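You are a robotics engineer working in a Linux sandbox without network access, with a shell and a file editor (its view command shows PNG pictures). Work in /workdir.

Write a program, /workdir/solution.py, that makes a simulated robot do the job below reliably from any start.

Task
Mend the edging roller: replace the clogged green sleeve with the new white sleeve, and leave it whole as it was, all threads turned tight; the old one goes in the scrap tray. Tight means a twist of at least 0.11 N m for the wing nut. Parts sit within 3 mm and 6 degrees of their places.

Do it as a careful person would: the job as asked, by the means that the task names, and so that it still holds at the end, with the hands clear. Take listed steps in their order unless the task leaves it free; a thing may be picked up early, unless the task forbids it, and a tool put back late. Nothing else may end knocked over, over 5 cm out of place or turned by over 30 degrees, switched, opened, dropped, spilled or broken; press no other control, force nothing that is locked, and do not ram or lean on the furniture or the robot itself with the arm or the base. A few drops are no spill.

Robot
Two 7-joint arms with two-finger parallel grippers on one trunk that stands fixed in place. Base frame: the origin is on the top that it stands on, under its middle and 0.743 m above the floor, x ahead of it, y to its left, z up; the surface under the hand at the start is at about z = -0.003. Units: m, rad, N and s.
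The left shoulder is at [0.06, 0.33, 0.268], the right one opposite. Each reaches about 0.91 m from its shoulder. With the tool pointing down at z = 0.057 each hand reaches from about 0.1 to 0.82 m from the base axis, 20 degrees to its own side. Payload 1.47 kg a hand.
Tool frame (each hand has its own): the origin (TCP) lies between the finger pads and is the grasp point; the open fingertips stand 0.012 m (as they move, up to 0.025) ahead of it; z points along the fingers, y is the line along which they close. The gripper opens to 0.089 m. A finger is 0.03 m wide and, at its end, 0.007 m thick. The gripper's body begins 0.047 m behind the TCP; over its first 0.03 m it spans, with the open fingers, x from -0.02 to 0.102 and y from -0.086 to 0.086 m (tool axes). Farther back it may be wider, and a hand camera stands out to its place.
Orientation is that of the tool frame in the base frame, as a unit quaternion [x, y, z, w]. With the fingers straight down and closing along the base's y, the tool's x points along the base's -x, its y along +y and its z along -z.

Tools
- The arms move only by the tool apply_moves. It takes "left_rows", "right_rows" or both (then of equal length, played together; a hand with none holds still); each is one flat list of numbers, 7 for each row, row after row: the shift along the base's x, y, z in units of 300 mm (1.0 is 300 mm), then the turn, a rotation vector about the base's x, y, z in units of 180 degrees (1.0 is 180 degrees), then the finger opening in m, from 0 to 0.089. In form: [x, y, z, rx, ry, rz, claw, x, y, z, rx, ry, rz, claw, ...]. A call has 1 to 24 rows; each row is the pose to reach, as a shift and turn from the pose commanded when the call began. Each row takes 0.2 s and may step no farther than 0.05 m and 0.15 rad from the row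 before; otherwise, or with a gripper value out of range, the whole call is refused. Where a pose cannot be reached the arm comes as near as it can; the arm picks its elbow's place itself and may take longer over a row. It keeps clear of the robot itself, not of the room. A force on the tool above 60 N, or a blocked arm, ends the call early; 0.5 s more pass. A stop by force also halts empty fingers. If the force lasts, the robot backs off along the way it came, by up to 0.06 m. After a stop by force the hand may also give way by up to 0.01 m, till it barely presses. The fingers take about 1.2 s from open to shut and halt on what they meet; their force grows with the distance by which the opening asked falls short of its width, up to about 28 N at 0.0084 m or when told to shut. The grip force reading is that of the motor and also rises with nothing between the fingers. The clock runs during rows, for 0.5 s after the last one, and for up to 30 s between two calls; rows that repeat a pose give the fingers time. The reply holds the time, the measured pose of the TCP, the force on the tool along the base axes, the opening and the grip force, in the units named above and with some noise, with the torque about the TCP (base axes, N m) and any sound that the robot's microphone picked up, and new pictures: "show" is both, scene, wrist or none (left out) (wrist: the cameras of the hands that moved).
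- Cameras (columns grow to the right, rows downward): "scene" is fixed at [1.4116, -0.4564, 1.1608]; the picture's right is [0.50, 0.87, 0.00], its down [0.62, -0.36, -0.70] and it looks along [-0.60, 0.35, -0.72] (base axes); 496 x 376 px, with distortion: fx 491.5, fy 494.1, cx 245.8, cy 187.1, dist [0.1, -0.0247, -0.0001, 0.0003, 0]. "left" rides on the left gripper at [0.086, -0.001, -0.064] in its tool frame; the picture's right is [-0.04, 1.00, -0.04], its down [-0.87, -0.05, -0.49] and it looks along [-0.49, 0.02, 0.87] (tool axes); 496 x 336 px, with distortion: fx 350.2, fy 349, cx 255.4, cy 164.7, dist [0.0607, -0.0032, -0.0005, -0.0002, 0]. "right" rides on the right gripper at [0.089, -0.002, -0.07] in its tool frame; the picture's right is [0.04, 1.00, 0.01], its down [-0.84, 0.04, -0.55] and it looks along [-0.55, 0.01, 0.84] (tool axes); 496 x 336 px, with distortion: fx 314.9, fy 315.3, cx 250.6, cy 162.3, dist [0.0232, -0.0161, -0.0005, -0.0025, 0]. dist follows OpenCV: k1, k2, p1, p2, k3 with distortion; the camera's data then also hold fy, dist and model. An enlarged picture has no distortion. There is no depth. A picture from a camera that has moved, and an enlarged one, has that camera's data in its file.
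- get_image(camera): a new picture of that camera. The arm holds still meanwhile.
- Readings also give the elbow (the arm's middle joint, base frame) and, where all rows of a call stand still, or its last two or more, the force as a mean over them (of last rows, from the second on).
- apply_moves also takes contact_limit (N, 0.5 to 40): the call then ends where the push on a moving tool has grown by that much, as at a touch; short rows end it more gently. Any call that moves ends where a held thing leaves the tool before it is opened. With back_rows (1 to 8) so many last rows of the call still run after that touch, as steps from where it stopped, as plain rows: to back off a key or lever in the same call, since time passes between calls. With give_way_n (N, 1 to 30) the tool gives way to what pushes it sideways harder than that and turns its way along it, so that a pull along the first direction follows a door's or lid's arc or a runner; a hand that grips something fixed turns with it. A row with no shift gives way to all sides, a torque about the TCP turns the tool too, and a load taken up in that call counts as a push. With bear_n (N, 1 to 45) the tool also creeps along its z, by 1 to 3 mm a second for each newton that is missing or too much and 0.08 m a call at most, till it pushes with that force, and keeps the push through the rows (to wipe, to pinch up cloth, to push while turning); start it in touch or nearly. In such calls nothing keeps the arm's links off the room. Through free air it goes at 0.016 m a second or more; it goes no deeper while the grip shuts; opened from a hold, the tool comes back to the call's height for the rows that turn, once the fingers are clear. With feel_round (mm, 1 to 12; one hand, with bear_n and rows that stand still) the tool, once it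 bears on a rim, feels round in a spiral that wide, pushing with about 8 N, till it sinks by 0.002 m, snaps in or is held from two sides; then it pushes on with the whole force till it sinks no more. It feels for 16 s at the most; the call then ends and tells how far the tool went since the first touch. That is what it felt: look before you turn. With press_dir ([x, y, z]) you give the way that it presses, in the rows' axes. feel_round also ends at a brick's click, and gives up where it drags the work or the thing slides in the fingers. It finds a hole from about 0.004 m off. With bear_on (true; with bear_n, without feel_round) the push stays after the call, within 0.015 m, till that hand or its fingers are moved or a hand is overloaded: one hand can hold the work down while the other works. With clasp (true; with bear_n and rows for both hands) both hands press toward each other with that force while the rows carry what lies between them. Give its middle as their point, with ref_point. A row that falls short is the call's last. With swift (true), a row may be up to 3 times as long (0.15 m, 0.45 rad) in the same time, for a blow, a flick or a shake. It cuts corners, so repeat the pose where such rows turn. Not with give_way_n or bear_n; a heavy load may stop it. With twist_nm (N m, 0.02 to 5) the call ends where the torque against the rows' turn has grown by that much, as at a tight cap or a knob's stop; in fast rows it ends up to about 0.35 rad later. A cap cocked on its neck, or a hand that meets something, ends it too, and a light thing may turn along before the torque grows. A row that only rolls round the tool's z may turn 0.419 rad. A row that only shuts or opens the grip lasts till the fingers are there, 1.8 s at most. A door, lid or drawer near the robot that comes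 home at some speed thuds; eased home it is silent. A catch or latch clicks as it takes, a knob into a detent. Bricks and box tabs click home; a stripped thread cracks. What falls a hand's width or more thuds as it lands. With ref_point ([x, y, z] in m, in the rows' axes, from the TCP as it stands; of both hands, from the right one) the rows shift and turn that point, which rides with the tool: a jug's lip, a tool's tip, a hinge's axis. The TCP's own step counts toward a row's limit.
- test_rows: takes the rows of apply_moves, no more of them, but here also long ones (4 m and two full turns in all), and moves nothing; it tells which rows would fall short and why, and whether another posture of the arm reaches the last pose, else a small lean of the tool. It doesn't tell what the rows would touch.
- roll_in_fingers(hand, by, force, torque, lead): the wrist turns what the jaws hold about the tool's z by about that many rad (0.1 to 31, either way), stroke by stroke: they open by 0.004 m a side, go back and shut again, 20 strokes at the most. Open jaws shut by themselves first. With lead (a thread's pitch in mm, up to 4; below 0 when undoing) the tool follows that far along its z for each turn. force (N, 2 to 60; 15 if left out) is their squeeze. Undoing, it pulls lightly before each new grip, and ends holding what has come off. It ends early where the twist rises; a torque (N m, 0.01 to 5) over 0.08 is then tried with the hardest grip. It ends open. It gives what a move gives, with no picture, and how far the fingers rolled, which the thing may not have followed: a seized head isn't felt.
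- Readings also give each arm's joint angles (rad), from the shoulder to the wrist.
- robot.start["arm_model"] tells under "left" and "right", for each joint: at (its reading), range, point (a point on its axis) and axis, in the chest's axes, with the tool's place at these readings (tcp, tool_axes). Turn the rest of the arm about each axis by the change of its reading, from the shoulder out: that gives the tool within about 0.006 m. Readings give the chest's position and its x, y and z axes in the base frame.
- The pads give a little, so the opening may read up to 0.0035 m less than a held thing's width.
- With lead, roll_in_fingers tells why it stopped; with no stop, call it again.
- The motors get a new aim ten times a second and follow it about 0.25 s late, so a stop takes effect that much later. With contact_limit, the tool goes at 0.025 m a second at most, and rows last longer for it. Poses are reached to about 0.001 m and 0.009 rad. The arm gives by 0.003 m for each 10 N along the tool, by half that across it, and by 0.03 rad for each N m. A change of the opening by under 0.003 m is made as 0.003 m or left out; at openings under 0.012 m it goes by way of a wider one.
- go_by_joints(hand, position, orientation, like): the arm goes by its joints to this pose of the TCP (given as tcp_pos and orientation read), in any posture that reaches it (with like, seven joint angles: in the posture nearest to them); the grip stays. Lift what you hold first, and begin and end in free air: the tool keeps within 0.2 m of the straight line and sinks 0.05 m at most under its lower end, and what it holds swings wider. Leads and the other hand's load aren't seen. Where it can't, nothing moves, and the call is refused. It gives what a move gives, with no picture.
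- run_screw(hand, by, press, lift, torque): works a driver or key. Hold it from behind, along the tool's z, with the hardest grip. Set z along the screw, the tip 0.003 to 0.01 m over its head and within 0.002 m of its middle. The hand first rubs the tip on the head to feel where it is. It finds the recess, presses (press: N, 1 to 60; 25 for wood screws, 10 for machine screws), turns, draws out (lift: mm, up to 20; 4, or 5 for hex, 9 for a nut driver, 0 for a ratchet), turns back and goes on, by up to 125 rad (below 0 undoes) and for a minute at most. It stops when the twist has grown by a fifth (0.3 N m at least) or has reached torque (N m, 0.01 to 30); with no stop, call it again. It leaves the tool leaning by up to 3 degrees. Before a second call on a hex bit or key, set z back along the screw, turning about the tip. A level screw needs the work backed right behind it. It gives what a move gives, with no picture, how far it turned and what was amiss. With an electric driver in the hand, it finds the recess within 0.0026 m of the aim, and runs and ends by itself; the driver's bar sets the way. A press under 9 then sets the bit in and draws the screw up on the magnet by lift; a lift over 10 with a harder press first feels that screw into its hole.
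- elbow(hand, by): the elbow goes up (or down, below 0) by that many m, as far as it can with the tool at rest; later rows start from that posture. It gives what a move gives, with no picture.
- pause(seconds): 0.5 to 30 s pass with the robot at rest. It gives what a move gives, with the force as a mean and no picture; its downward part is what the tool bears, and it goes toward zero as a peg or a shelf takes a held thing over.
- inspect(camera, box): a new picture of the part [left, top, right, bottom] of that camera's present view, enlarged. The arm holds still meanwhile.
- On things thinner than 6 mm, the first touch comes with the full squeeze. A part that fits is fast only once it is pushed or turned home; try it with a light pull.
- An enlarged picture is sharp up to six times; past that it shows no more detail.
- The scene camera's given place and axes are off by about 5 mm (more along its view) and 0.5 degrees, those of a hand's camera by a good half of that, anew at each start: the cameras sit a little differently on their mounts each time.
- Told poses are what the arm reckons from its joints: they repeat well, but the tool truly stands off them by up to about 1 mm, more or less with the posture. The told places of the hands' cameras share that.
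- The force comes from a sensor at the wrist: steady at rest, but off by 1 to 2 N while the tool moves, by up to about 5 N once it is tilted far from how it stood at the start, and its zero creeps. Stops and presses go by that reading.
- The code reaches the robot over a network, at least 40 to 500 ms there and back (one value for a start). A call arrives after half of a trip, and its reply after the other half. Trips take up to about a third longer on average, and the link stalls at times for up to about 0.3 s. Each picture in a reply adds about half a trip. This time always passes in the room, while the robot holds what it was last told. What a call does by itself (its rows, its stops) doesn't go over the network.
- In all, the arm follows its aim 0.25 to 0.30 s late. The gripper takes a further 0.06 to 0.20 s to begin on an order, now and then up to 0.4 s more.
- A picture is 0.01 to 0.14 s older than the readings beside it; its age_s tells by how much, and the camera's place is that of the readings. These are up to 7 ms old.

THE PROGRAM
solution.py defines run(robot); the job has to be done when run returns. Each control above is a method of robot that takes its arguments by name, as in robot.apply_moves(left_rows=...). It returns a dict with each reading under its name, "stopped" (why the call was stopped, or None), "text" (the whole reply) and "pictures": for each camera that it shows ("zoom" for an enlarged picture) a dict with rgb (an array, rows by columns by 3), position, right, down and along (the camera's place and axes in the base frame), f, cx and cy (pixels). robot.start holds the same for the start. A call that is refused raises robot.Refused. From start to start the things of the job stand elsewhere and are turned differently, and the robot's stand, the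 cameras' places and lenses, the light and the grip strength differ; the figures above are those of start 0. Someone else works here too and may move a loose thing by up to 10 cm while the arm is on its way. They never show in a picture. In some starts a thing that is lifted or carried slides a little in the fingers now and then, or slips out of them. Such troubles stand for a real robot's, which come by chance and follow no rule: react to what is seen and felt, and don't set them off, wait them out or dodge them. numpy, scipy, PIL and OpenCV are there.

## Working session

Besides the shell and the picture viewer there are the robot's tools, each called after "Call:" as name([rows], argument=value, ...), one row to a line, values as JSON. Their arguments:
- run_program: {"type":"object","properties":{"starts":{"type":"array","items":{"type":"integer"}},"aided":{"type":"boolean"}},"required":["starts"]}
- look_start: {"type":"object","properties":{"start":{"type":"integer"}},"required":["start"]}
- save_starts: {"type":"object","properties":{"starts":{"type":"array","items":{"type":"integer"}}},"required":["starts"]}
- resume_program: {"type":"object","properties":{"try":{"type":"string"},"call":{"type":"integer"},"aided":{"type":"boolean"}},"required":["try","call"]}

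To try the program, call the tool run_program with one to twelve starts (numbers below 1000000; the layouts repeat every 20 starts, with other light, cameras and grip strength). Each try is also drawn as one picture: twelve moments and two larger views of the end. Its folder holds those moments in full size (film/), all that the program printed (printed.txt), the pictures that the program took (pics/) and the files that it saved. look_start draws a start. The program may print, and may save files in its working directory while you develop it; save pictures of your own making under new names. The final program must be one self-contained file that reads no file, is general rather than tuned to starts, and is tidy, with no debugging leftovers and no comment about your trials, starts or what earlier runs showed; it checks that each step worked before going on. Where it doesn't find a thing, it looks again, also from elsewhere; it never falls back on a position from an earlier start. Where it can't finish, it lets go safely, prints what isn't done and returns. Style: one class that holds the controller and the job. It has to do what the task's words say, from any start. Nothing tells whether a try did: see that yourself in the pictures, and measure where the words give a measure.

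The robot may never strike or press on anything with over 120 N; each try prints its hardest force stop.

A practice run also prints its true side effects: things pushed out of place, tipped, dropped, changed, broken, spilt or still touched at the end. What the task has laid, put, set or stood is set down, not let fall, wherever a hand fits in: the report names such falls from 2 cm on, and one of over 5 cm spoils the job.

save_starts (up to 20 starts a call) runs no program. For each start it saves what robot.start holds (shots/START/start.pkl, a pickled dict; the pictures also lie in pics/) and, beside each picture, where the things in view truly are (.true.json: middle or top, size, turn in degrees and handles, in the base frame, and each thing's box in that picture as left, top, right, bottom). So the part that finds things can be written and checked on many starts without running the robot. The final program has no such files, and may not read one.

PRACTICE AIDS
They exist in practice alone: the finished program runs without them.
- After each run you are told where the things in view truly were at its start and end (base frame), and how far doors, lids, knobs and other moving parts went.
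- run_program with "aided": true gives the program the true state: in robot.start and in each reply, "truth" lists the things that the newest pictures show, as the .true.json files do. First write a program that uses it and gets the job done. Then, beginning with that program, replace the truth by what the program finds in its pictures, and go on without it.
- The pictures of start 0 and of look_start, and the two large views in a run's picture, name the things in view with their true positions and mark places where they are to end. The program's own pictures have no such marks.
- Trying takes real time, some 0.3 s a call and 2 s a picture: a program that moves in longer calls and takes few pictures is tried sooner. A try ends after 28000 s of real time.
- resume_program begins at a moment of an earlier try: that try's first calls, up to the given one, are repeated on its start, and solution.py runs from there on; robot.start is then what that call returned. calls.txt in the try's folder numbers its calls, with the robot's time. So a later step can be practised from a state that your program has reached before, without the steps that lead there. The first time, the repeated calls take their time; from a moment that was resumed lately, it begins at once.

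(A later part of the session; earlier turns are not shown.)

View /workdir/tmp/m.png

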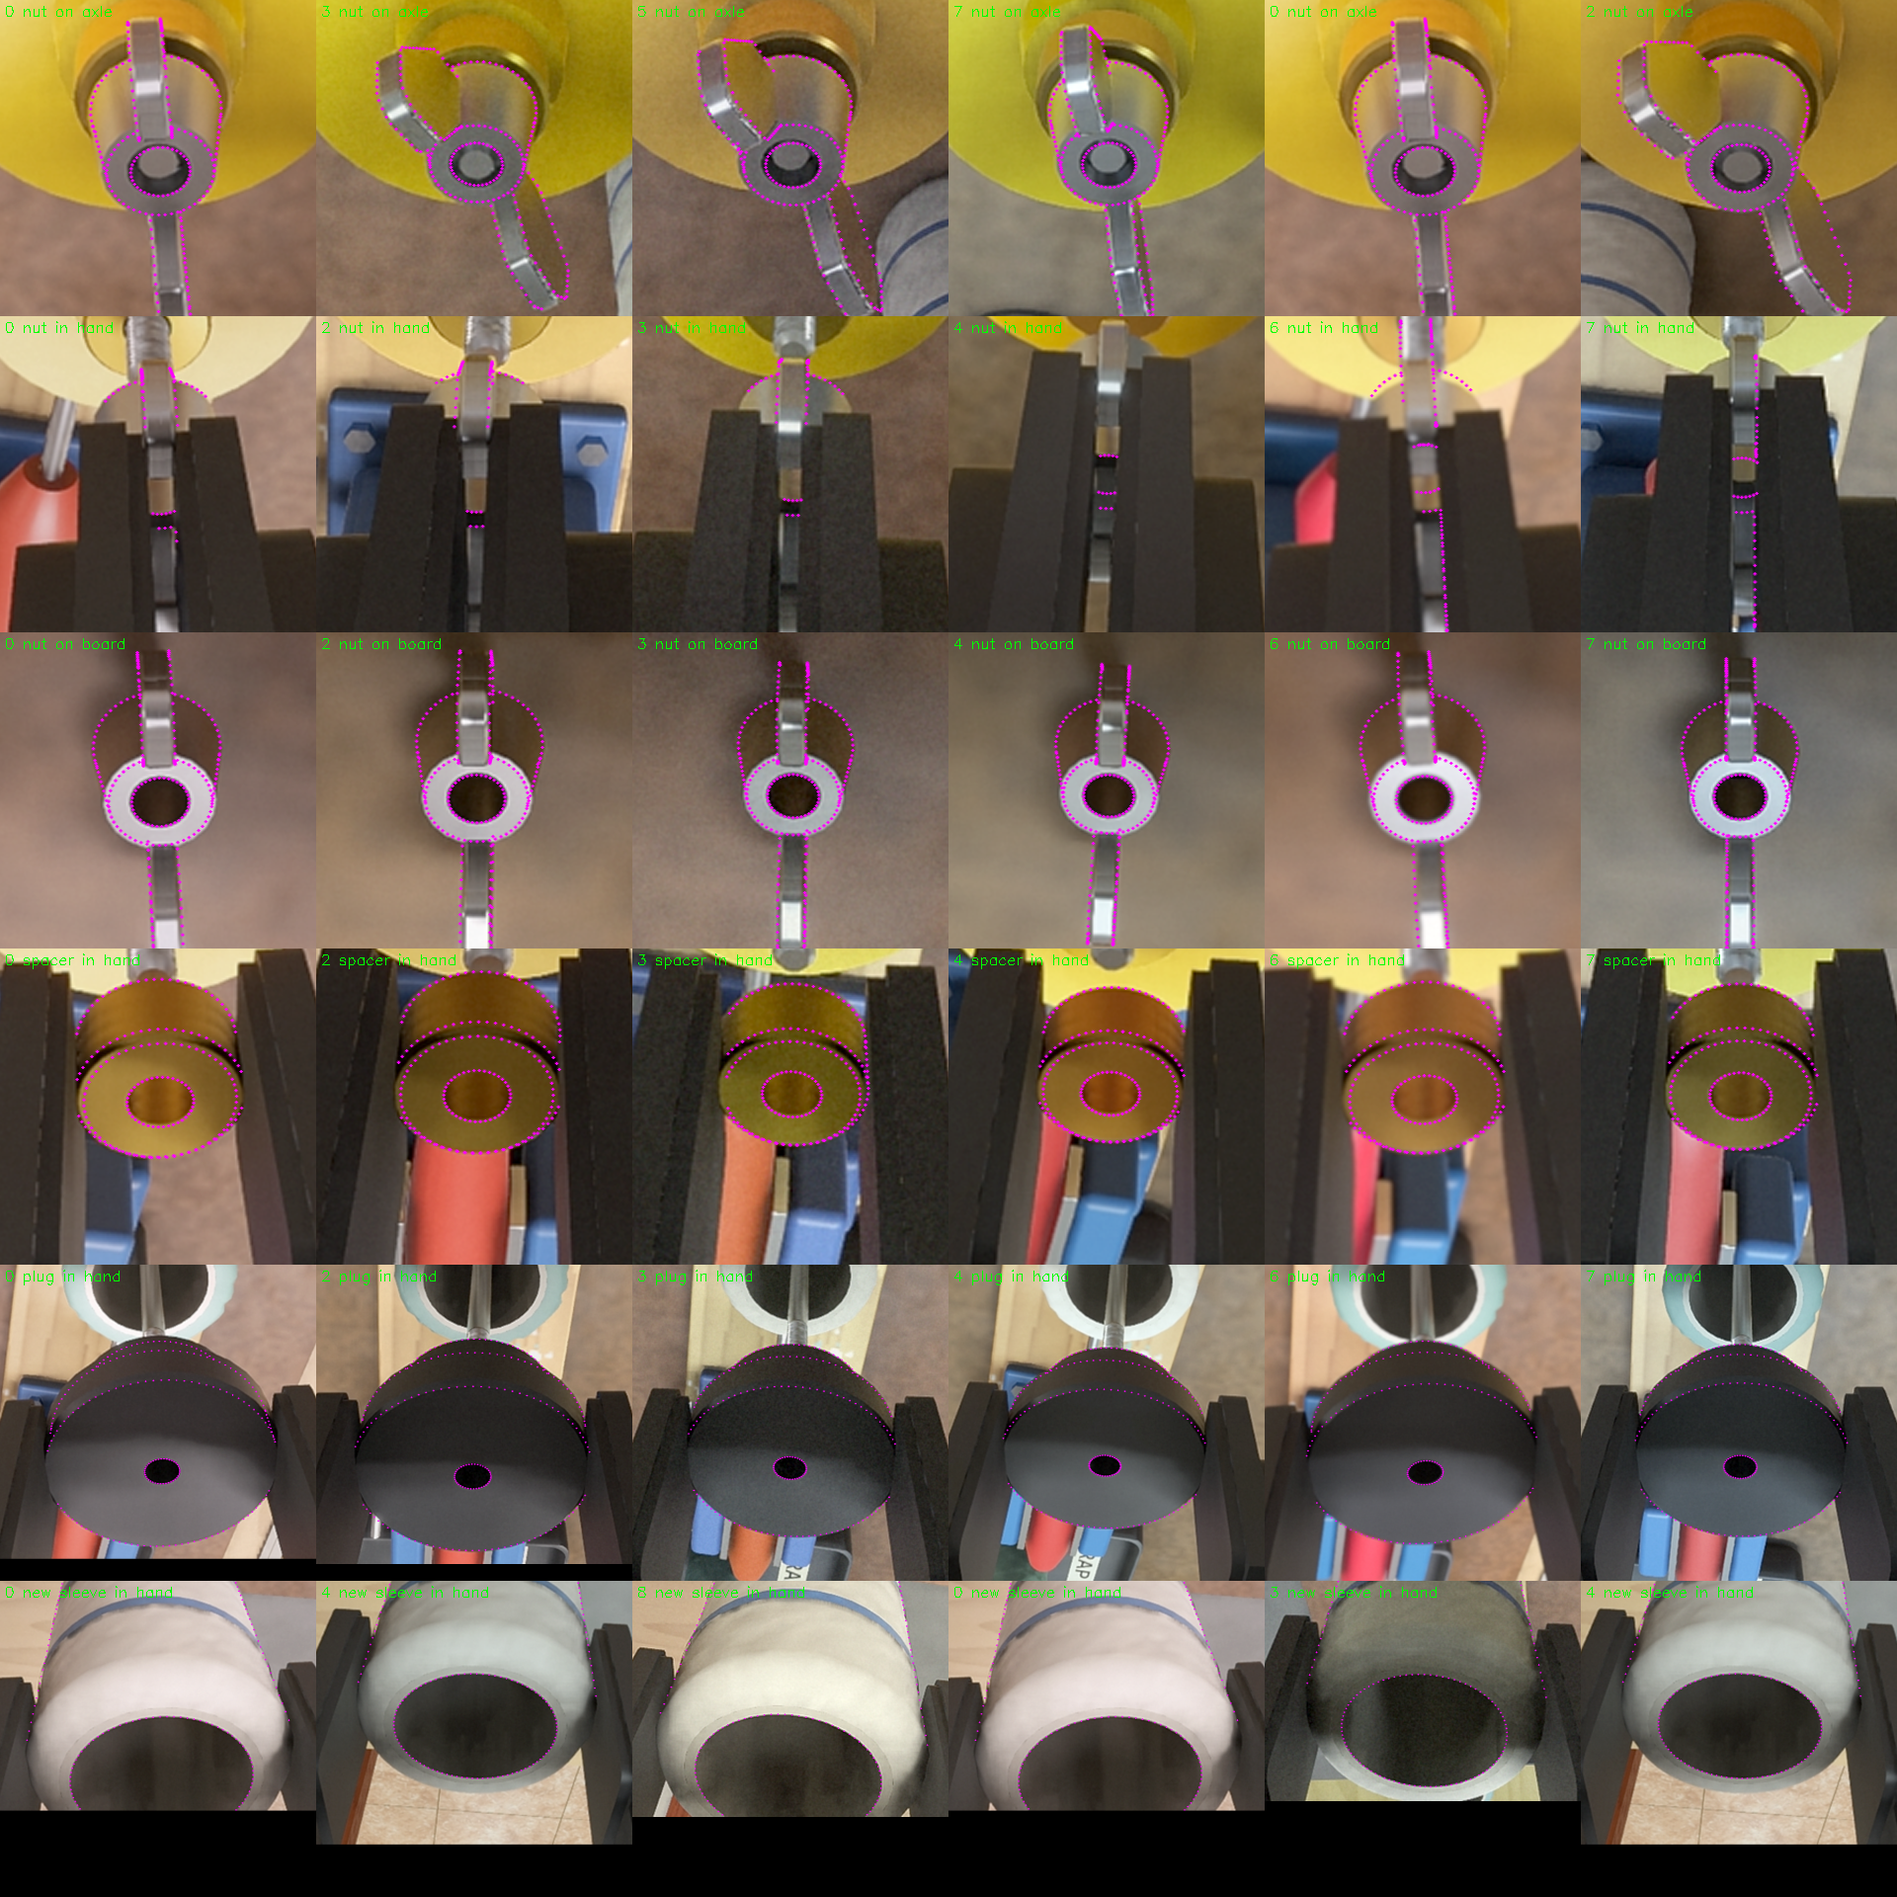

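```bash
cd /workdir && ls && ls dev runs tmp | head -120 && cat dev/base.py
```

```text
__pycache__
dev
mont.py
pics
runs
short.sh
shots
solution.py
start0
tmp
dev:
base.py
data.py
e1.py
e2.py
e3.py
e4.py
t1.py
t2.py
vision.py

runs:
002_start1
003_start1
004_start1
005_start1
006_start1
007_start1
007_start2
008_start0
008_start2
008_start3
008_start4
008_start5
008_start6
008_start7
008_start8

tmp:
all_left_0.png
all_left_1.png
all_right_0.png
all_right_1.png
all_scene_0.png
all_scene_1.png
cal.pkl
m.png
import numpy as np, pickle, cv2, time
from scipy.spatial.transform import Rotation as Rot
np.set_printoptions(precision=4,suppress=True,linewidth=200)
UP=np.array([0,0,1.])
def proj(c,p):
    d=np.array(p)-c['position']; z=d@c['along']
    return c['cx']+c['f']*(d@c['right'])/z, c['cy']+c.get('fy',c['f'])*(d@c['down'])/z, z
def tool(az,tilt=0.):
    # tool x at azimuth az; tilt>0 swings the fingers toward tool x
    return Rot.from_euler('z',az).as_matrix()@np.diag([1.,-1,-1])@Rot.from_euler('y',tilt).as_matrix()
def tip(gap):
    return 0.012+np.sqrt(0.055**2-(gap/2-0.009)**2)-0.042
def log(*a):
    with open('log.txt','a') as f: print(*a,file=f)
class B:
    def __init__(s,robot):
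        s.robot=robot; s.last=robot.start; s.n=0; s.recs=[]
        s.claw={h:(0.089 if s.last[h+'_finger_gap']>0.085 else (0. if s.last[h+'_finger_force']>10 else s.last[h+'_finger_gap'])) for h in('left','right')}
        s.aim={h:s.pose(h) for h in('left','right')}
        s.T={}; s.note(robot.start); s.cam={}
        for h in('left','right','scene'):
            if h in robot.start.get('pictures',{}): c=robot.start['pictures'][h]
            else: c=s.call('get_image',camera=h)['pictures'][h]
            if h!='scene':
                p,R=s.pose(h); c=dict(c); c['position']=R.T@(c['position']-p)
                for k in('right','down','along'): c[k]=R.T@c[k]
            s.cam[h]=c
    def note(s,r):
        for t in r.get('truth',[]) or []: s.T[t['name']]=t
    def call(s,name,**k):
        r=getattr(s.robot,name)(**k); s.n+=1; s.note(r)
        if 'right_tcp_pos' in r: s.last=r
        for l in r['text'].split('\n'):
            if name=='apply_moves' and not l.startswith(('left_','right_','chest','time_s','left j','right j')) and 'changed by as much' not in l: log('NOTE',s.n,l)
        if name in('inspect','get_image'):
            c=dict(list(r['pictures'].values())[0]); c.pop('rgb')
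            s.recs.append(dict(n=s.n,cam=k['camera'],kind=name,pic=c,read={a:v for a,v in s.last.items() if a.startswith(('left_','right_'))},truth=dict(s.T)))
            pickle.dump(s.recs,open('recs.pkl','wb'))
        return r
    def pose(s,h='right'):
        return np.array(s.last[h+'_tcp_pos']),Rot.from_quat(s.last[h+'_orientation']).as_matrix()
    def st(s,tag,h='right'):
        p,R=s.pose(h); r=s.last
        extra=[l for l in r['text'].split('\n') if not l.startswith(('left_','right_','chest','time_s','left j','right j','stopped'))]
        log(s.n,f"{r['time_s']:.1f}",tag,p,'err',np.round((p-s.aim[h][0])*1000,1),'az %.1f'%np.degrees(np.arctan2(R[1,0],R[0,0])),'z',R[:2,2],'F',r[h+'_ft_force'],'T',r[h+'_wrist_torque'],'gap',r[h+'_finger_gap'],r[h+'_finger_force'],'q7',r[h+'_joint angles'][6],(r['stopped'] or '')[:90],extra or '')
    def rows(s,h,way,step=0.04):
        rows=[]; p0=np.zeros(3); r0=np.zeros(3); z=s.pose(h)[1][:,2]
        for w in way:
            dp,rv,g=np.array(w[0],float),np.array(w[1],float),w[2]
            if g is not None: s.claw[h]=g
            a=np.linalg.norm(rv-r0)
            roll=a>0 and np.linalg.norm(np.cross((rv-r0)/a,z))<0.02 and np.linalg.norm(dp-p0)<0.003
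            n=max(1,int(np.ceil(np.linalg.norm(dp-p0)/step)),int(np.ceil(a/(0.4 if roll else 0.14))),w[3] if len(w)>3 else 1)
            for i in range(1,n+1):
                rows.append(np.r_[p0+(dp-p0)*i/n,r0+(rv-r0)*i/n,s.claw[h]])
            p0,r0=dp,rv
        return rows
    def rel(s,way,h='right',step=0.04,**k):
        rows=s.rows(h,way,step); p0=np.zeros(3); R0=Rot.identity()
        while rows:
            part,rows=rows[:24],rows[24:]
            flat=[float(x) for r in part for x in np.r_[(r[:3]-p0)/0.3,(Rot.from_rotvec(r[3:6])*R0.inv()).as_rotvec()/np.pi,r[6]]]
            r=s.call('apply_moves',**{h+'_rows':flat},**k)
            ap,aR=s.aim[h]
            if r['stopped']:
                mp,mR=s.pose(h); d=part[-1][:3]-p0; rv=(Rot.from_rotvec(part[0][3:6])*R0.inv()).as_rotvec()
                if np.linalg.norm(d)>0: d=d/np.linalg.norm(d); ap=ap+d*((mp-ap)@d)
                if np.linalg.norm(rv)>0: aR=mR
                s.aim[h]=(ap,aR); break
            s.aim[h]=(ap+part[-1][:3]-p0,(Rot.from_rotvec(part[-1][3:6])*R0.inv()).as_matrix()@aR)
            p0=part[-1][:3]; R0=Rot.from_rotvec(part[-1][3:6])
        return r
    def go(s,p,R=None,g=None,h='right',**k):
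        p0,R0=s.aim[h]
        rv=np.zeros(3) if R is None else Rot.from_matrix(R@R0.T).as_rotvec()
        d=np.array(p)-p0
        if k.pop('fine',False): return s.rel([(d+UP*0.003,rv,g),(d,rv,g)],h,**k)
        return s.rel([(d,rv,g)],h,**k)
    def az(s,h='right'):
        R=s.aim[h][1]; a=np.arctan2(R[1,0],R[0,0]); c=0.6 if h=='right' else -0.6
        return (a-c+np.pi)%(2*np.pi)+c-np.pi
    def turn(s,az,h='right',g=None):
        if abs(az-s.az(h))>1e-3: return s.rel([((0,0,0),(0,0,az-s.az(h)),g)],h)
    def grip(s,g,h='right'):
        return s.rel([((0,0,0),(0,0,0),g)],h)
    def zoom(s,cam,p,half):
        c=dict(s.cam[cam])
        if cam!='scene':
            t,R=s.pose(cam); c['position']=t+R@c['position']
            for k in('right','down','along'): c[k]=R@c[k]
        u,v,z=proj(c,p); H,W=c['rgb'].shape[:2]
        w=min(max(c['f']*half/z,W/12),W/2); hh=w*H/W
        u=np.clip(u,w,W-w); v=np.clip(v,hh,H-hh)
        return s.call('inspect',camera=cam,box=[int(u-w),int(v-hh),int(u+w),int(v+hh)])['pictures']['zoom']
    def pic(s,cam): return s.call('get_image',camera=cam)['pictures'][cam]
```

```bash
cd /workdir && cat dev/e4.py && cat dev/vision.py
```

```text
L,Rh='left','right'
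def run(robot):
    b=B(robot); t0=time.time()
    try: job(b)
    except AssertionError as e:
        print('FAILED',e); log('FAILED',e); b.call('pause',seconds=2); b.pic('scene'); b.pic(L); b.pic(Rh); [log('   ',t['name'],t.get('centre'),t['yaw'],t.get('tilt')) for t in b.T.values()]
    log(time.time()-t0)
def job(b):
    T=b.T; Z=(0,0,0)
    def tr(n): t=T[n]; log('   ',n,t['centre'],t['yaw'],t['tilt'])
    s=T['clogged green sleeve']['size'][2]/0.1; zb=T['new white sleeve']['foot_top_z'][0]
    s=(T['brass spacer']['foot_top_z'][1]-zb)/0.168
    def axle(n='yellow edge guard'):
        A=np.array(T[n]['centre']); A[2]=0; return A
    A=axle(); yaw=np.radians(T['yellow edge guard']['yaw']); U=np.array([np.cos(yaw),np.sin(yaw),0]); V=np.cross(UP,U)
    H=lambda h: zb+h*s
    tipz=H(0.180); safe=tipz+0.065
    def ok(r): assert not r['stopped'],r['stopped']; assert 'out of reach' not in r['text'],[l for l in r['text'].split('\n') if 'reach' in l]
    def go(p,R=None,g=None,h=L,**k): ok(b.go(p,R,g,h,**k))
    def up(z,h=L,g=None,**k): p=b.aim[h][0]; go([p[0],p[1],z],None,g,h,**k)
    c=b.cam[Rh]; a=c['along']; own=np.arctan2(-a[0],a[2])
    Ro=tool(np.radians(-95),-(np.pi/2-np.radians(10)-own)); po=A+UP*tipz-Ro@a*0.45-Ro@c['position']
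    b.rel([((0,-0.1,0),Z,None)],Rh); b.rel([(Z,(0,0,np.radians(-137.5)),None)],Rh); b.rel([(Z,(0,0,np.radians(-137.5)),None)],Rh)
    go(po,Ro,h=Rh); b.st('obs',Rh); log(b.last['right_joint angles'])
    b.pic(Rh)
    b.rel([(Z,(0,0,np.radians(60)),None)],L)
    go(A+UP*(tipz+0.06),tool(np.radians(-120)))
    for az in(-120,-30,60):
        b.turn(np.radians(az),L); b.zoom(L,A+UP*H(0.16),0.06)
    A=axle(); nut=T['wing nut']; top=nut['foot_top_z'][1]
    ny=np.radians(nut['yaw']); ny=(ny+np.radians(214))%np.pi-np.radians(214)
    b.turn(ny,L,0.02); go(A+UP*(top+0.0175),tool(ny),step=0.01); b.st('down',L)
    for k in range(30):
        b.rel([(Z,Z,0.),((0,0,0.0006),(0,0,np.pi-1e-5),0.),((0,0,0.0026),(0,0,np.pi-1e-5),0.)],L); log('undo',k,b.last['left_ft_force'],b.last['left_wrist_torque'],b.last['stopped'] or '')
        if abs(b.last['left_ft_force'][2])<1.2:
            b.rel([((0,0,0.002),Z,None)],L)
            if abs(b.last['left_ft_force'][2])<1.2: break
            b.rel([((0,0,-0.002),Z,None)],L)
        b.rel([((0,0,-0.002),Z,0.),((0,0,-0.002),Z,0.047),((0,0,-0.002),(0,0,-np.pi+1e-5),None)],L)
    b.st('off',L)
    waz=np.radians(-170); R=tool(waz)
    spots={'wing nut':(-0.03,-0.105),'brass spacer':(-0.08,-0.105),'yellow edge guard':(-0.14,-0.10),'black end plug':(-0.21,-0.10)}
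    def inhand(name):
        b.zoom(L,b.aim[L][0]-UP*0.025,0.055); b.zoom(Rh,b.aim[L][0]-UP*0.035,0.05); tr(name); b.st('inhand',L)
    def park(name,below,gap):
        P=A+U*spots[name][0]+V*spots[name][1]; z=b.aim[L][0][2]
        go(P+UP*z,R); go(P+UP*(zb+below+0.012),R)
        b.rel([((0,0,-0.018),Z,None)],L,step=0.002,contact_limit=2.5); b.st('set '+name,L); log('expected',zb+below)
        b.rel([((0,0,0.0005),Z,None),((0,0,0.0005),Z,min(gap+0.03,0.089)),((0,0,0.045),Z,None)],L)
        b.zoom(L,P+UP*(zb+0.01),0.055); tr(name); up(safe)
    up(tipz+0.05); b.turn(waz,L); inhand('wing nut'); park('wing nut',0.038,0.02)
    parts=[('brass spacer',0.018,0.1612,0.159),('yellow edge guard',0.0226,0.1525,0.147),('black end plug',0.046,0.1402,0.124)]
    for name,dia,tips,foot in parts:
        gap=dia*s; z=H(tips)+tip(gap)
        go(A+UP*(tipz+0.05),R,gap+0.02); b.zoom(L,A+UP*H(tips),0.06); tr(name); A=axle(name)
        if name=='black end plug':
            haz=yaw+np.radians(-110); Rg=tool(haz,-np.radians(55)); d=np.array([np.cos(haz),np.sin(haz),0]); pg=A+UP*H(0.112)+d*0.008
            b.turn(haz+np.pi,L)
            go(pg+d*0.08+UP*0.04,Rg,0.085,Rh); b.st('prehold',Rh); log(b.last['right_joint angles'])
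            go(pg,Rg,0.075,Rh,step=0.005,contact_limit=6); b.grip(0.,Rh); b.st('hold',Rh)
        go(A+UP*z,step=0.005,contact_limit=5)
        b.grip(0.,L); b.st('grip',L)
        if name=='black end plug':
            pass
            for i in range(8): b.rel([((0,0,0.002),Z,None)],L); log(b.last['left_ft_force'],b.last['right_ft_force'])
        up(z+tipz-H(foot)+0.010,step=0.005,contact_limit=15)
        if name=='black end plug':
            tr('clogged green sleeve'); b.grip(0.075,Rh); go(pg+d*0.08+UP*0.04,Rg,0.085,Rh,step=0.02); go(po,Ro,0.089,h=Rh); b.turn(waz,L)
        inhand(name); park(name,z-H(foot),gap)
    b.pic(L); go(A+UP*(tipz+0.05),R,0.089); b.zoom(L,A+UP*H(0.14),0.06); tr('clogged green sleeve')
    W=np.array(T['new white sleeve']['centre']); W[2]=0
    go([0.33,0.25,0.35],R)
    # scrap
    haz=yaw+np.radians(30); Rg=tool(haz,np.radians(45)); d=np.array([np.cos(haz),np.sin(haz),0]); pg=A+UP*H(0.125)-d*0.004
    go(po+UP*0.05,tool(np.radians(-95)),h=Rh); log(b.last['right_joint angles'])
    q7=b.last['right_joint angles'][6]
    b.rel([(Z,(0,0,haz-np.radians(-95)),None)],Rh)
    go(pg-d*0.06+UP*0.05,Rg,0.085,Rh); b.st('prescrap',Rh)
    go(pg-d*0.06,Rg,0.08,Rh); go(pg,Rg,0.075,Rh,step=0.005,contact_limit=6); b.grip(0.,Rh); b.st('grip',Rh); pass
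    up(pg[2]+0.142*s+0.02,Rh,step=0.007,contact_limit=10); b.st('lift',Rh); b.pic(Rh); tr('clogged green sleeve')
    t=T['roller scrap']; P=np.array(t['top'])-U*0.008-V*0.02; below=pg[2]-H(0.038)
    haz=np.arctan2(P[1]+0.33,P[0]-0.06)+0.1; Rg=tool(haz,np.radians(45))
    go(b.aim[Rh][0]+U*0.06-V*0.05,h=Rh); go(P+UP*(below+0.12),Rg,h=Rh); b.st('overtray',Rh); go(P+UP*(below+0.04),Rg,h=Rh)
    b.rel([((0,0,-0.05),Z,None)],Rh,step=0.004,contact_limit=4); b.st('set',Rh); log('expected',P[2]+below,b.last['right_joint angles']); b.pic(Rh)
    b.grip(0.085,Rh); go(b.aim[Rh][0]-Rg[:,2]*0.07+UP*0.03,h=Rh,step=0.02); tr('clogged green sleeve')
    go(po+UP*0.08+[0.05,0,0],tool(haz),0.089,h=Rh); b.rel([(Z,(0,0,np.radians(-95)-haz),None)],Rh); go(po,Ro,h=Rh); b.st('obs',Rh); log(b.last['right_joint angles'])
    # new sleeve
    go(A+UP*(tipz+0.05),R,0.089); b.pic(L); b.zoom(L,A+UP*H(0.11),0.08); b.zoom(Rh,A+UP*tipz,0.05); b.zoom(Rh,A+UP*H(0.05),0.05); tr('grey inner hub'); A=axle('grey inner hub')
    W=axle('new white sleeve'); saz=np.arctan2(*(W-A)[[1,0]]); saz=min(saz,np.radians(95)) if saz<np.radians(135) else np.radians(-185)
    go(W+UP*safe); b.turn(saz,L); b.pic(L); tr('new white sleeve'); W=axle('new white sleeve')
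    z=H(0.1)-0.019+tip(0.054); name='new white sleeve'
    for i in range(5):
        go(W+UP*safe); go(W+UP*(H(0.1)+0.05)); b.zoom(L,W+UP*H(0.1),0.06); tr(name)
        if np.linalg.norm(axle(name)-W)<0.002:
            go(W+UP*(H(0.1)+0.03)); r=b.go(W+UP*z,h=L,step=0.005,contact_limit=5); b.zoom(L,W+UP*H(0.1),0.06)
            if not r['stopped'] and np.linalg.norm(axle(name)-W)<0.002: break
        log('MOVED'); up(safe); b.pic(L); b.pic('scene'); tr(name); W=axle(name)
    b.grip(0.,L); b.st('grip',L)
    up(z-zb+tipz+0.025); go(A+UP*(z-zb+tipz+0.025)); b.zoom(L,b.aim[L][0]-UP*0.02,0.06); b.zoom(Rh,A+UP*(tipz+0.06),0.12); tr('new white sleeve')
    b.go(A+UP*(z-zb+H(0.038)-0.005),h=L,step=0.008,contact_limit=5); b.st('set',L); log('expected',z-zb+H(0.038))
    b.grip(0.085,L); up(tipz+0.05); b.turn(waz,L); b.zoom(L,A+UP*H(0.14),0.06); tr('new white sleeve')
    for name,dia,tips,foot in parts[::-1]+[('wing nut',0.003,0.169+0.0135,0.169)]:
        gap=dia*s; below=H(tips)-H(foot)+tip(gap); P=axle(name)
        up(safe); go(P+UP*safe,R,gap+0.03); b.pic(L); tr(name); P=axle(name)
        for i in range(5):
            paz=waz if name!='wing nut' else (np.radians(T[name]['yaw'])+np.radians(214))%np.pi-np.radians(214)
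            go(P+UP*safe); b.turn(paz,L); go(P+UP*(zb+below+0.045),tool(paz)); b.zoom(L,P+UP*(zb+0.01),0.055); tr(name); Q=axle(name); assert T[name]['tilt']<5,'tipped'
            if np.linalg.norm(Q-P)<0.002:
                go(P+UP*(zb+below+0.02)); r=b.go(P+UP*(zb+below),h=L,step=0.005,contact_limit=5); b.zoom(L,P+UP*(zb+0.01),0.055)
                if not r['stopped'] and np.linalg.norm(axle(name)-P)<0.002: break
            log('MOVED'); up(safe); b.pic(L); b.pic('scene'); tr(name); P=axle(name)
        b.grip(0.,L); b.st('grip',L)
        up(tipz+below+0.015); b.turn(np.radians(-10) if name=='wing nut' else waz,L); go(A+UP*(tipz+below+0.015)); inhand(name); go(A+UP*(tipz+below+0.005))
        r=b.go(A+UP*(H(foot)+below-0.004),h=L,step=0.003,contact_limit=4); b.st('mount',L); log('expected',H(foot)+below)
        if b.pose(L)[0][2]>tipz+below-0.003:
            r=b.rel([(Z,Z,None,3)],L,bear_n=8,feel_round=4); b.aim[L]=(b.pose(L)[0],b.aim[L][1]); b.st('felt',L)
            r=b.go(np.r_[b.aim[L][0][:2],H(foot)+below-0.004],h=L,step=0.003,contact_limit=4); b.st('mount',L)
        if name=='wing nut': break
        b.rel([((0,0,0.001),Z,gap+0.015),((0,0,0.001),Z,gap+0.015),((0,0,0.004),Z,None)],L); b.aim[L]=b.pose(L)
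        if name=='black end plug':
            up(b.aim[L][0][2]+0.015); b.grip(0.018,L); b.zoom(Rh,A+UP*H(0.15),0.05)
            b.rel([((0,0,-0.03),Z,None)],L,step=0.003,contact_limit=4); b.st('touch',L); log('expected',H(0.147)+0.025)
            for f in(8,):
                b.rel([(Z,Z,None,5)],L,bear_n=f); b.st('bear',L)
            b.rel([((0,0,0.02),Z,None)],L); b.aim[L]=b.pose(L)
        up(tipz+0.05); b.st('up',L); b.zoom(L,A+UP*H(tips),0.06); tr(name); A=axle(name)
    for k in range(20):
        r=b.rel([((0,0,-0.0006),(0,0,-(np.pi-1e-5)),0.)],L,twist_nm=0.15); b.st('screw',L)
        if r['stopped']: break
        if k==0: b.zoom(Rh,A+UP*tipz,0.04); tr('wing nut')
        b.rel([(Z,Z,0.047),(Z,(0,0,np.pi-1e-5),None),(Z,(0,0,np.pi-1e-5),0.)],L)
    b.grip(0.03,L); up(safe+0.03); b.zoom(Rh,A+UP*tipz,0.04); tr('wing nut'); b.pic(Rh)
"""Replace the clogged sleeve of an edging roller.

The left hand, fingers down, takes the parts off the upright axle, parks them on the board and
puts them back. The right hand holds the old sleeve while the plug is drawn, and scraps it.
Parts are found by matching their outlines with the edges in the hand cameras' pictures.
"""
import cv2
import numpy as np
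from scipy.ndimage import map_coordinates
from scipy.optimize import least_squares
from scipy.spatial.transform import Rotation

MM = 0.001
DEG = np.pi / 180
UP = np.array([0.0, 0.0, 1.0])
UPRIGHT = np.eye(3)

# Proportions of the parts in mm, as (height, outer radius) from the foot up, and their bores.
# The roller's actual size is measured and scales them all.
SLEEVE = [(0, 22), (4, 27), (96, 27), (100, 22)]
PROFILE = {
    "axle": [(0, 3), (178.5, 3), (180, 2)],
    "hub": [(0, 23), (4, 23), (4, 17.5), (15, 17.5), (18, 14.5)],
    "old sleeve": SLEEVE,
    "new sleeve": SLEEVE,
    "plug": [(0, 14.5), (3, 17.5), (14, 17.5), (14, 23), (23, 23)],
    "guard": [(0, 29), (3, 29), (3, 12), (12, 11)],
    "spacer": [(0, 9), (8, 9), (9, 8)],
    "nut": [(0, 7.3), (11.5, 5.6)],
}
BORE = {"axle": 0, "hub": 3.5, "old sleeve": 17.7, "new sleeve": 17.7, "plug": 3.5, "guard": 3.5,
        "spacer": 3.5, "nut": 3.1}
WING = np.array([(6.8, 3), (12.2, 3.5), (18.7, 12.2), (17.8, 18.7), (15.3, 20.4), (9.2, 19), (5.6, 11.5)])
WING_THICKNESS = 3.2
# Height of each part's foot above the board in the finished roller.
SEAT = {"axle": 0, "hub": 34, "old sleeve": 38, "new sleeve": 38, "plug": 124, "guard": 147,
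        "spacer": 159, "nut": 169}


def unit(v):
    return v / np.maximum(np.linalg.norm(v, axis=-1, keepdims=True), 1e-12)


def turned(rotation_vector):
    return Rotation.from_rotvec(rotation_vector).as_matrix()


def heading(angle):
    """Level unit vectors at these angles from the x axis."""
    return np.stack([np.cos(angle), np.sin(angle), np.zeros_like(angle, dtype=float)], -1)


def make_view(picture, error=np.zeros(6)):
    """A picture as a pinhole view, corrected for the camera's error (shift and turn in its own axes)."""
    focal = np.array([picture["f"], picture.get("fy", picture["f"])])
    centre = np.array([picture["cx"], picture["cy"]])
    rgb = picture["rgb"]
    if picture.get("dist") is not None:
        matrix = np.array([[focal[0], 0, centre[0]], [0, focal[1], centre[1]], [0, 0, 1]])
        rgb = cv2.undistort(rgb, matrix, np.array(picture["dist"], float))
    axes = np.column_stack([picture["right"], picture["down"], picture["along"]])
    view = {"rgb": rgb, "eye": np.array(picture["position"]), "axes": axes, "focal": focal, "centre": centre}
    smooth = cv2.GaussianBlur(np.log(rgb.astype(np.float32) + 25), (0, 0), 1.0)
    gx, gy = cv2.Sobel(smooth, -1, 1, 0), cv2.Sobel(smooth, -1, 0, 1)
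    energy = (gx * gx + gy * gy).sum(2)
    view["edges"] = np.dstack([(gx * gx - gy * gy).sum(2), (2 * gx * gy).sum(2)])
    view["noise"] = 6 * float(np.quantile(energy, 0.4))
    view["field"] = view["edges"] / (cv2.dilate(energy, np.ones((3, 3))) + view["noise"])[..., None]
    return corrected(view, error)


def corrected(view, error):
    return dict(view, eye=view["eye"] + view["axes"] @ error[:3], axes=view["axes"] @ turned(error[3:]))


def project(view, points):
    local = (points - view["eye"]) @ view["axes"]
    return local[..., :2] / np.maximum(local[..., 2:], 1e-3) * view["focal"] + view["centre"]


def sample(image, pixels):
    """Values of the image at a two-dimensional table of pixel positions; zero outside it."""
    return cv2.remap(image, np.clip(pixels, -9, 9999).astype(np.float32), None, cv2.INTER_LINEAR)


def inside(name, points):
    """Which points (mm, in the part's own frame) lie in its material."""
    heights, radii = np.array(PROFILE[name], float).T
    r, z = np.hypot(points[..., 0], points[..., 1]), points[..., 2]
    solid = (r < np.interp(z, heights, radii, left=0, right=0) - 0.1) & (r > BORE[name] + 0.1)
    if name == "nut":
        x = np.abs(points[..., 0])
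        low = np.interp(x, *WING[:3].T, left=99, right=99)
        high = np.interp(x, *WING[:1:-1].T)
        solid |= (np.abs(points[..., 1]) < WING_THICKNESS / 2 - 0.1) & (z > low + 0.1) & (z < high - 0.1)
    return solid


def part_edges(name, eye, spacing):
    """Points and tangents along a part's rims and silhouette for an eye in its own frame (mm)."""
    profile = PROFILE[name]
    rims = [(profile[0][0], BORE[name]), (profile[-1][0], BORE[name])]
    if profile is not SLEEVE:
        rims += profile
    points, tangents, lines = [], [], []
    for z, r in rims:
        if r > 0:
            around = heading(np.linspace(0, 2 * np.pi, int(2 * np.pi * np.sqrt(12 * r) / spacing), endpoint=False))
            points.append(around * r + UP * z)
            tangents.append(np.cross(UP, around))
    bearing, distance = np.arctan2(eye[1], eye[0]), np.hypot(eye[0], eye[1])
    for (z0, r0), (z1, r1) in zip(profile, profile[1:]):
        if z1 - z0 > 5:
            grazing = (r0 + (r1 - r0) * (eye[2] - z0) / (z1 - z0)) / max(distance, 1e-6)
            if abs(grazing) < 1:
                for side in heading(bearing + np.array([-1, 1]) * np.arccos(grazing)):
                    lines.append((side * r0 + UP * z0, side * r1 + UP * z1))
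    if name == "nut":
        for x_sign in (-1, 1):
            for y in (-WING_THICKNESS / 2, WING_THICKNESS / 2):
                corners = np.array([(x_sign * x, y, z) for x, z in WING])
                lines += zip(corners, corners[1:])
    for a, b in lines:
        count = int(np.clip(np.linalg.norm(b - a) / spacing, 1, 40 / spacing))
        points.append(a + np.outer((np.arange(count) + 0.5) / count, b - a))
        tangents.append(np.tile(unit(b - a), (count, 1)))
    return np.vstack(points), np.vstack(tangents)


def in_fingers(points, gap):
    """Which points (tool frame) lie in the fingers, with a small margin."""
    x, y, z = np.abs(points[..., 0]), np.abs(points[..., 1]) - gap / 2, fingertip(gap) - points[..., 2]
    return (x < 16.5 * MM) & (z > -0.5 * MM) & (y > -0.3 * MM) & (y < np.where(z < 14 * MM, 8 * MM, 16 * MM))


def fingertip(gap):
    """How far the fingertips stand ahead of the TCP at this opening; they swing on links."""
    return np.sqrt(0.055 ** 2 - (gap / 2 - 0.009) ** 2) - 0.030


def outline(view, model, origin, axes, scale, spacing):
    """The edges of a model ({part: height of its foot}) that this view can see, in the model's frame (m)."""
    eye = (view["eye"] - origin) @ axes / (scale * MM)
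    edges = [part_edges(name, eye - UP * foot, spacing) for name, foot in model.items()]
    points = np.vstack([p + UP * foot for (p, _), foot in zip(edges, model.values())])
    tangents = np.vstack([t for _, t in edges])
    rays = points[:, None] + unit(eye - points)[:, None] * np.geomspace(0.7, 110, 60)[:, None]
    hidden = np.any([inside(name, rays - UP * foot).any(1) for name, foot in model.items()], 0)
    if "hand" in view:
        tcp, tool, gap = view["hand"]
        hidden |= in_fingers((origin + rays @ axes.T * scale * MM - tcp) @ tool, gap).any(1)
    return points[~hidden] * MM, tangents[~hidden]


def edge_normals(view, points, tangents):
    """Pixel positions of edge points, their normals in the picture, and those at twice the angle."""
    pixels = project(view, points)
    along = unit(project(view, points + tangents * 1e-4) - pixels)
    nx, ny = along[..., 1], -along[..., 0]
    return pixels, np.stack([nx, ny], -1), np.stack([nx * nx - ny * ny, 2 * nx * ny], -1)


def grid(directions, reaches, step):
    """Shifts on a regular grid along the given directions."""
    ticks = [np.arange(-round(reach / step), round(reach / step) + 1) * step for reach in reaches]
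    return np.stack(np.meshgrid(*ticks), -1).reshape(-1, len(ticks)) @ np.array(directions)


def match(view, model, origin, axes, scale, shifts, spacing=2.5):
    """How well the model's outline agrees with the picture's edges (at most 1) for each shift."""
    points, tangents = outline(view, model, origin, axes, scale, spacing)
    if len(points) < 8:
        return np.zeros(len(shifts))
    points, tangents = origin + points @ axes.T * scale, tangents @ axes.T
    doubled = edge_normals(view, points, tangents)[2].astype(np.float32)
    scores = []
    for first in range(0, len(shifts), 2000):
        pixels = project(view, shifts[first:first + 2000, None] + points)
        scores.append(np.einsum("spk,pk->s", sample(view["field"], pixels), doubled) / len(points))
    return np.concatenate(scores)


def refine(views, model, origin, axes, scale, freedoms):
    """Fit the model to the nearest edges in the views.

    Each row of freedoms is one way in which the fit may change, sized by its likely amount: the
    model's shift (3), turn (3) and scale (1), then the camera's error (6). Returns the fit, with
    the share of the outline that lies on an edge as its quality.
    """
    def placed(amounts):
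        change = amounts @ freedoms
        return origin + change[:3], turned(change[3:6]) @ axes, scale + change[6], change[7:]

    def misfits(amounts, pairs):
        at, turn, size, error = placed(amounts)
        return np.concatenate([((project(corrected(view, error), at + points @ turn.T * size) - found) * normals).sum(1)
                               for view, points, found, normals in pairs])

    amounts = np.zeros(len(freedoms))
    for band in (5, 4, 3, 2, 2):
        at, turn, size, error = placed(amounts)
        offsets = np.arange(-band, band + 0.01, 0.25)
        pairs, total = [], 0
        for view in views:
            points, tangents = outline(corrected(view, error), model, at, turn, size, 1.0)
            pixels, normals, doubled = edge_normals(corrected(view, error), at + points @ turn.T * size, tangents @ turn.T)
            across = pixels[:, None] + normals[:, None] * offsets[:, None]
            strength = sum(map_coordinates(view["edges"][..., k], [across[..., 1], across[..., 0]], order=3, prefilter=False)
                           * doubled[:, k:k + 1] for k in range(2))
            inner = strength[:, 1:-1]
            peaks = (inner >= strength[:, :-2]) & (inner > strength[:, 2:]) & (inner > view["noise"] / 2)
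            best = np.argmax(peaks * np.abs(inner) ** 0.25 * np.exp(-(offsets[1:-1] / band) ** 2), 1)
            seen = peaks.any(1)
            pairs.append((view, points[seen], (pixels + normals * offsets[best + 1, None])[seen], normals[seen]))
            total += len(points)
        for _ in range(3):
            weights = 1 / np.hypot(1, misfits(amounts, pairs) * 3 / band)
            amounts = least_squares(lambda a: np.r_[misfits(a, pairs) * weights, a], amounts).x
    at, turn, size, error = placed(amounts)
    quality = np.sum(np.abs(misfits(amounts, pairs)) < 1.2) / max(total, 20)
    return {"origin": at, "axes": turn, "scale": size, "error": error, "quality": quality}


def freedom(shifts=(), turns=(), scale=0.0, camera=False):
    """The rows of freedoms for refine."""
    rows = [np.r_[s, np.zeros(10)] for s in shifts] + [np.r_[np.zeros(3), t, np.zeros(7)] for t in turns]
    if scale:
        rows.append(np.eye(13)[6] * scale)
    if camera:
        rows += list(np.eye(13)[7:] * np.array([2 * MM] * 3 + [0.25 * DEG] * 3)[:, None])
    return np.array(rows)
```

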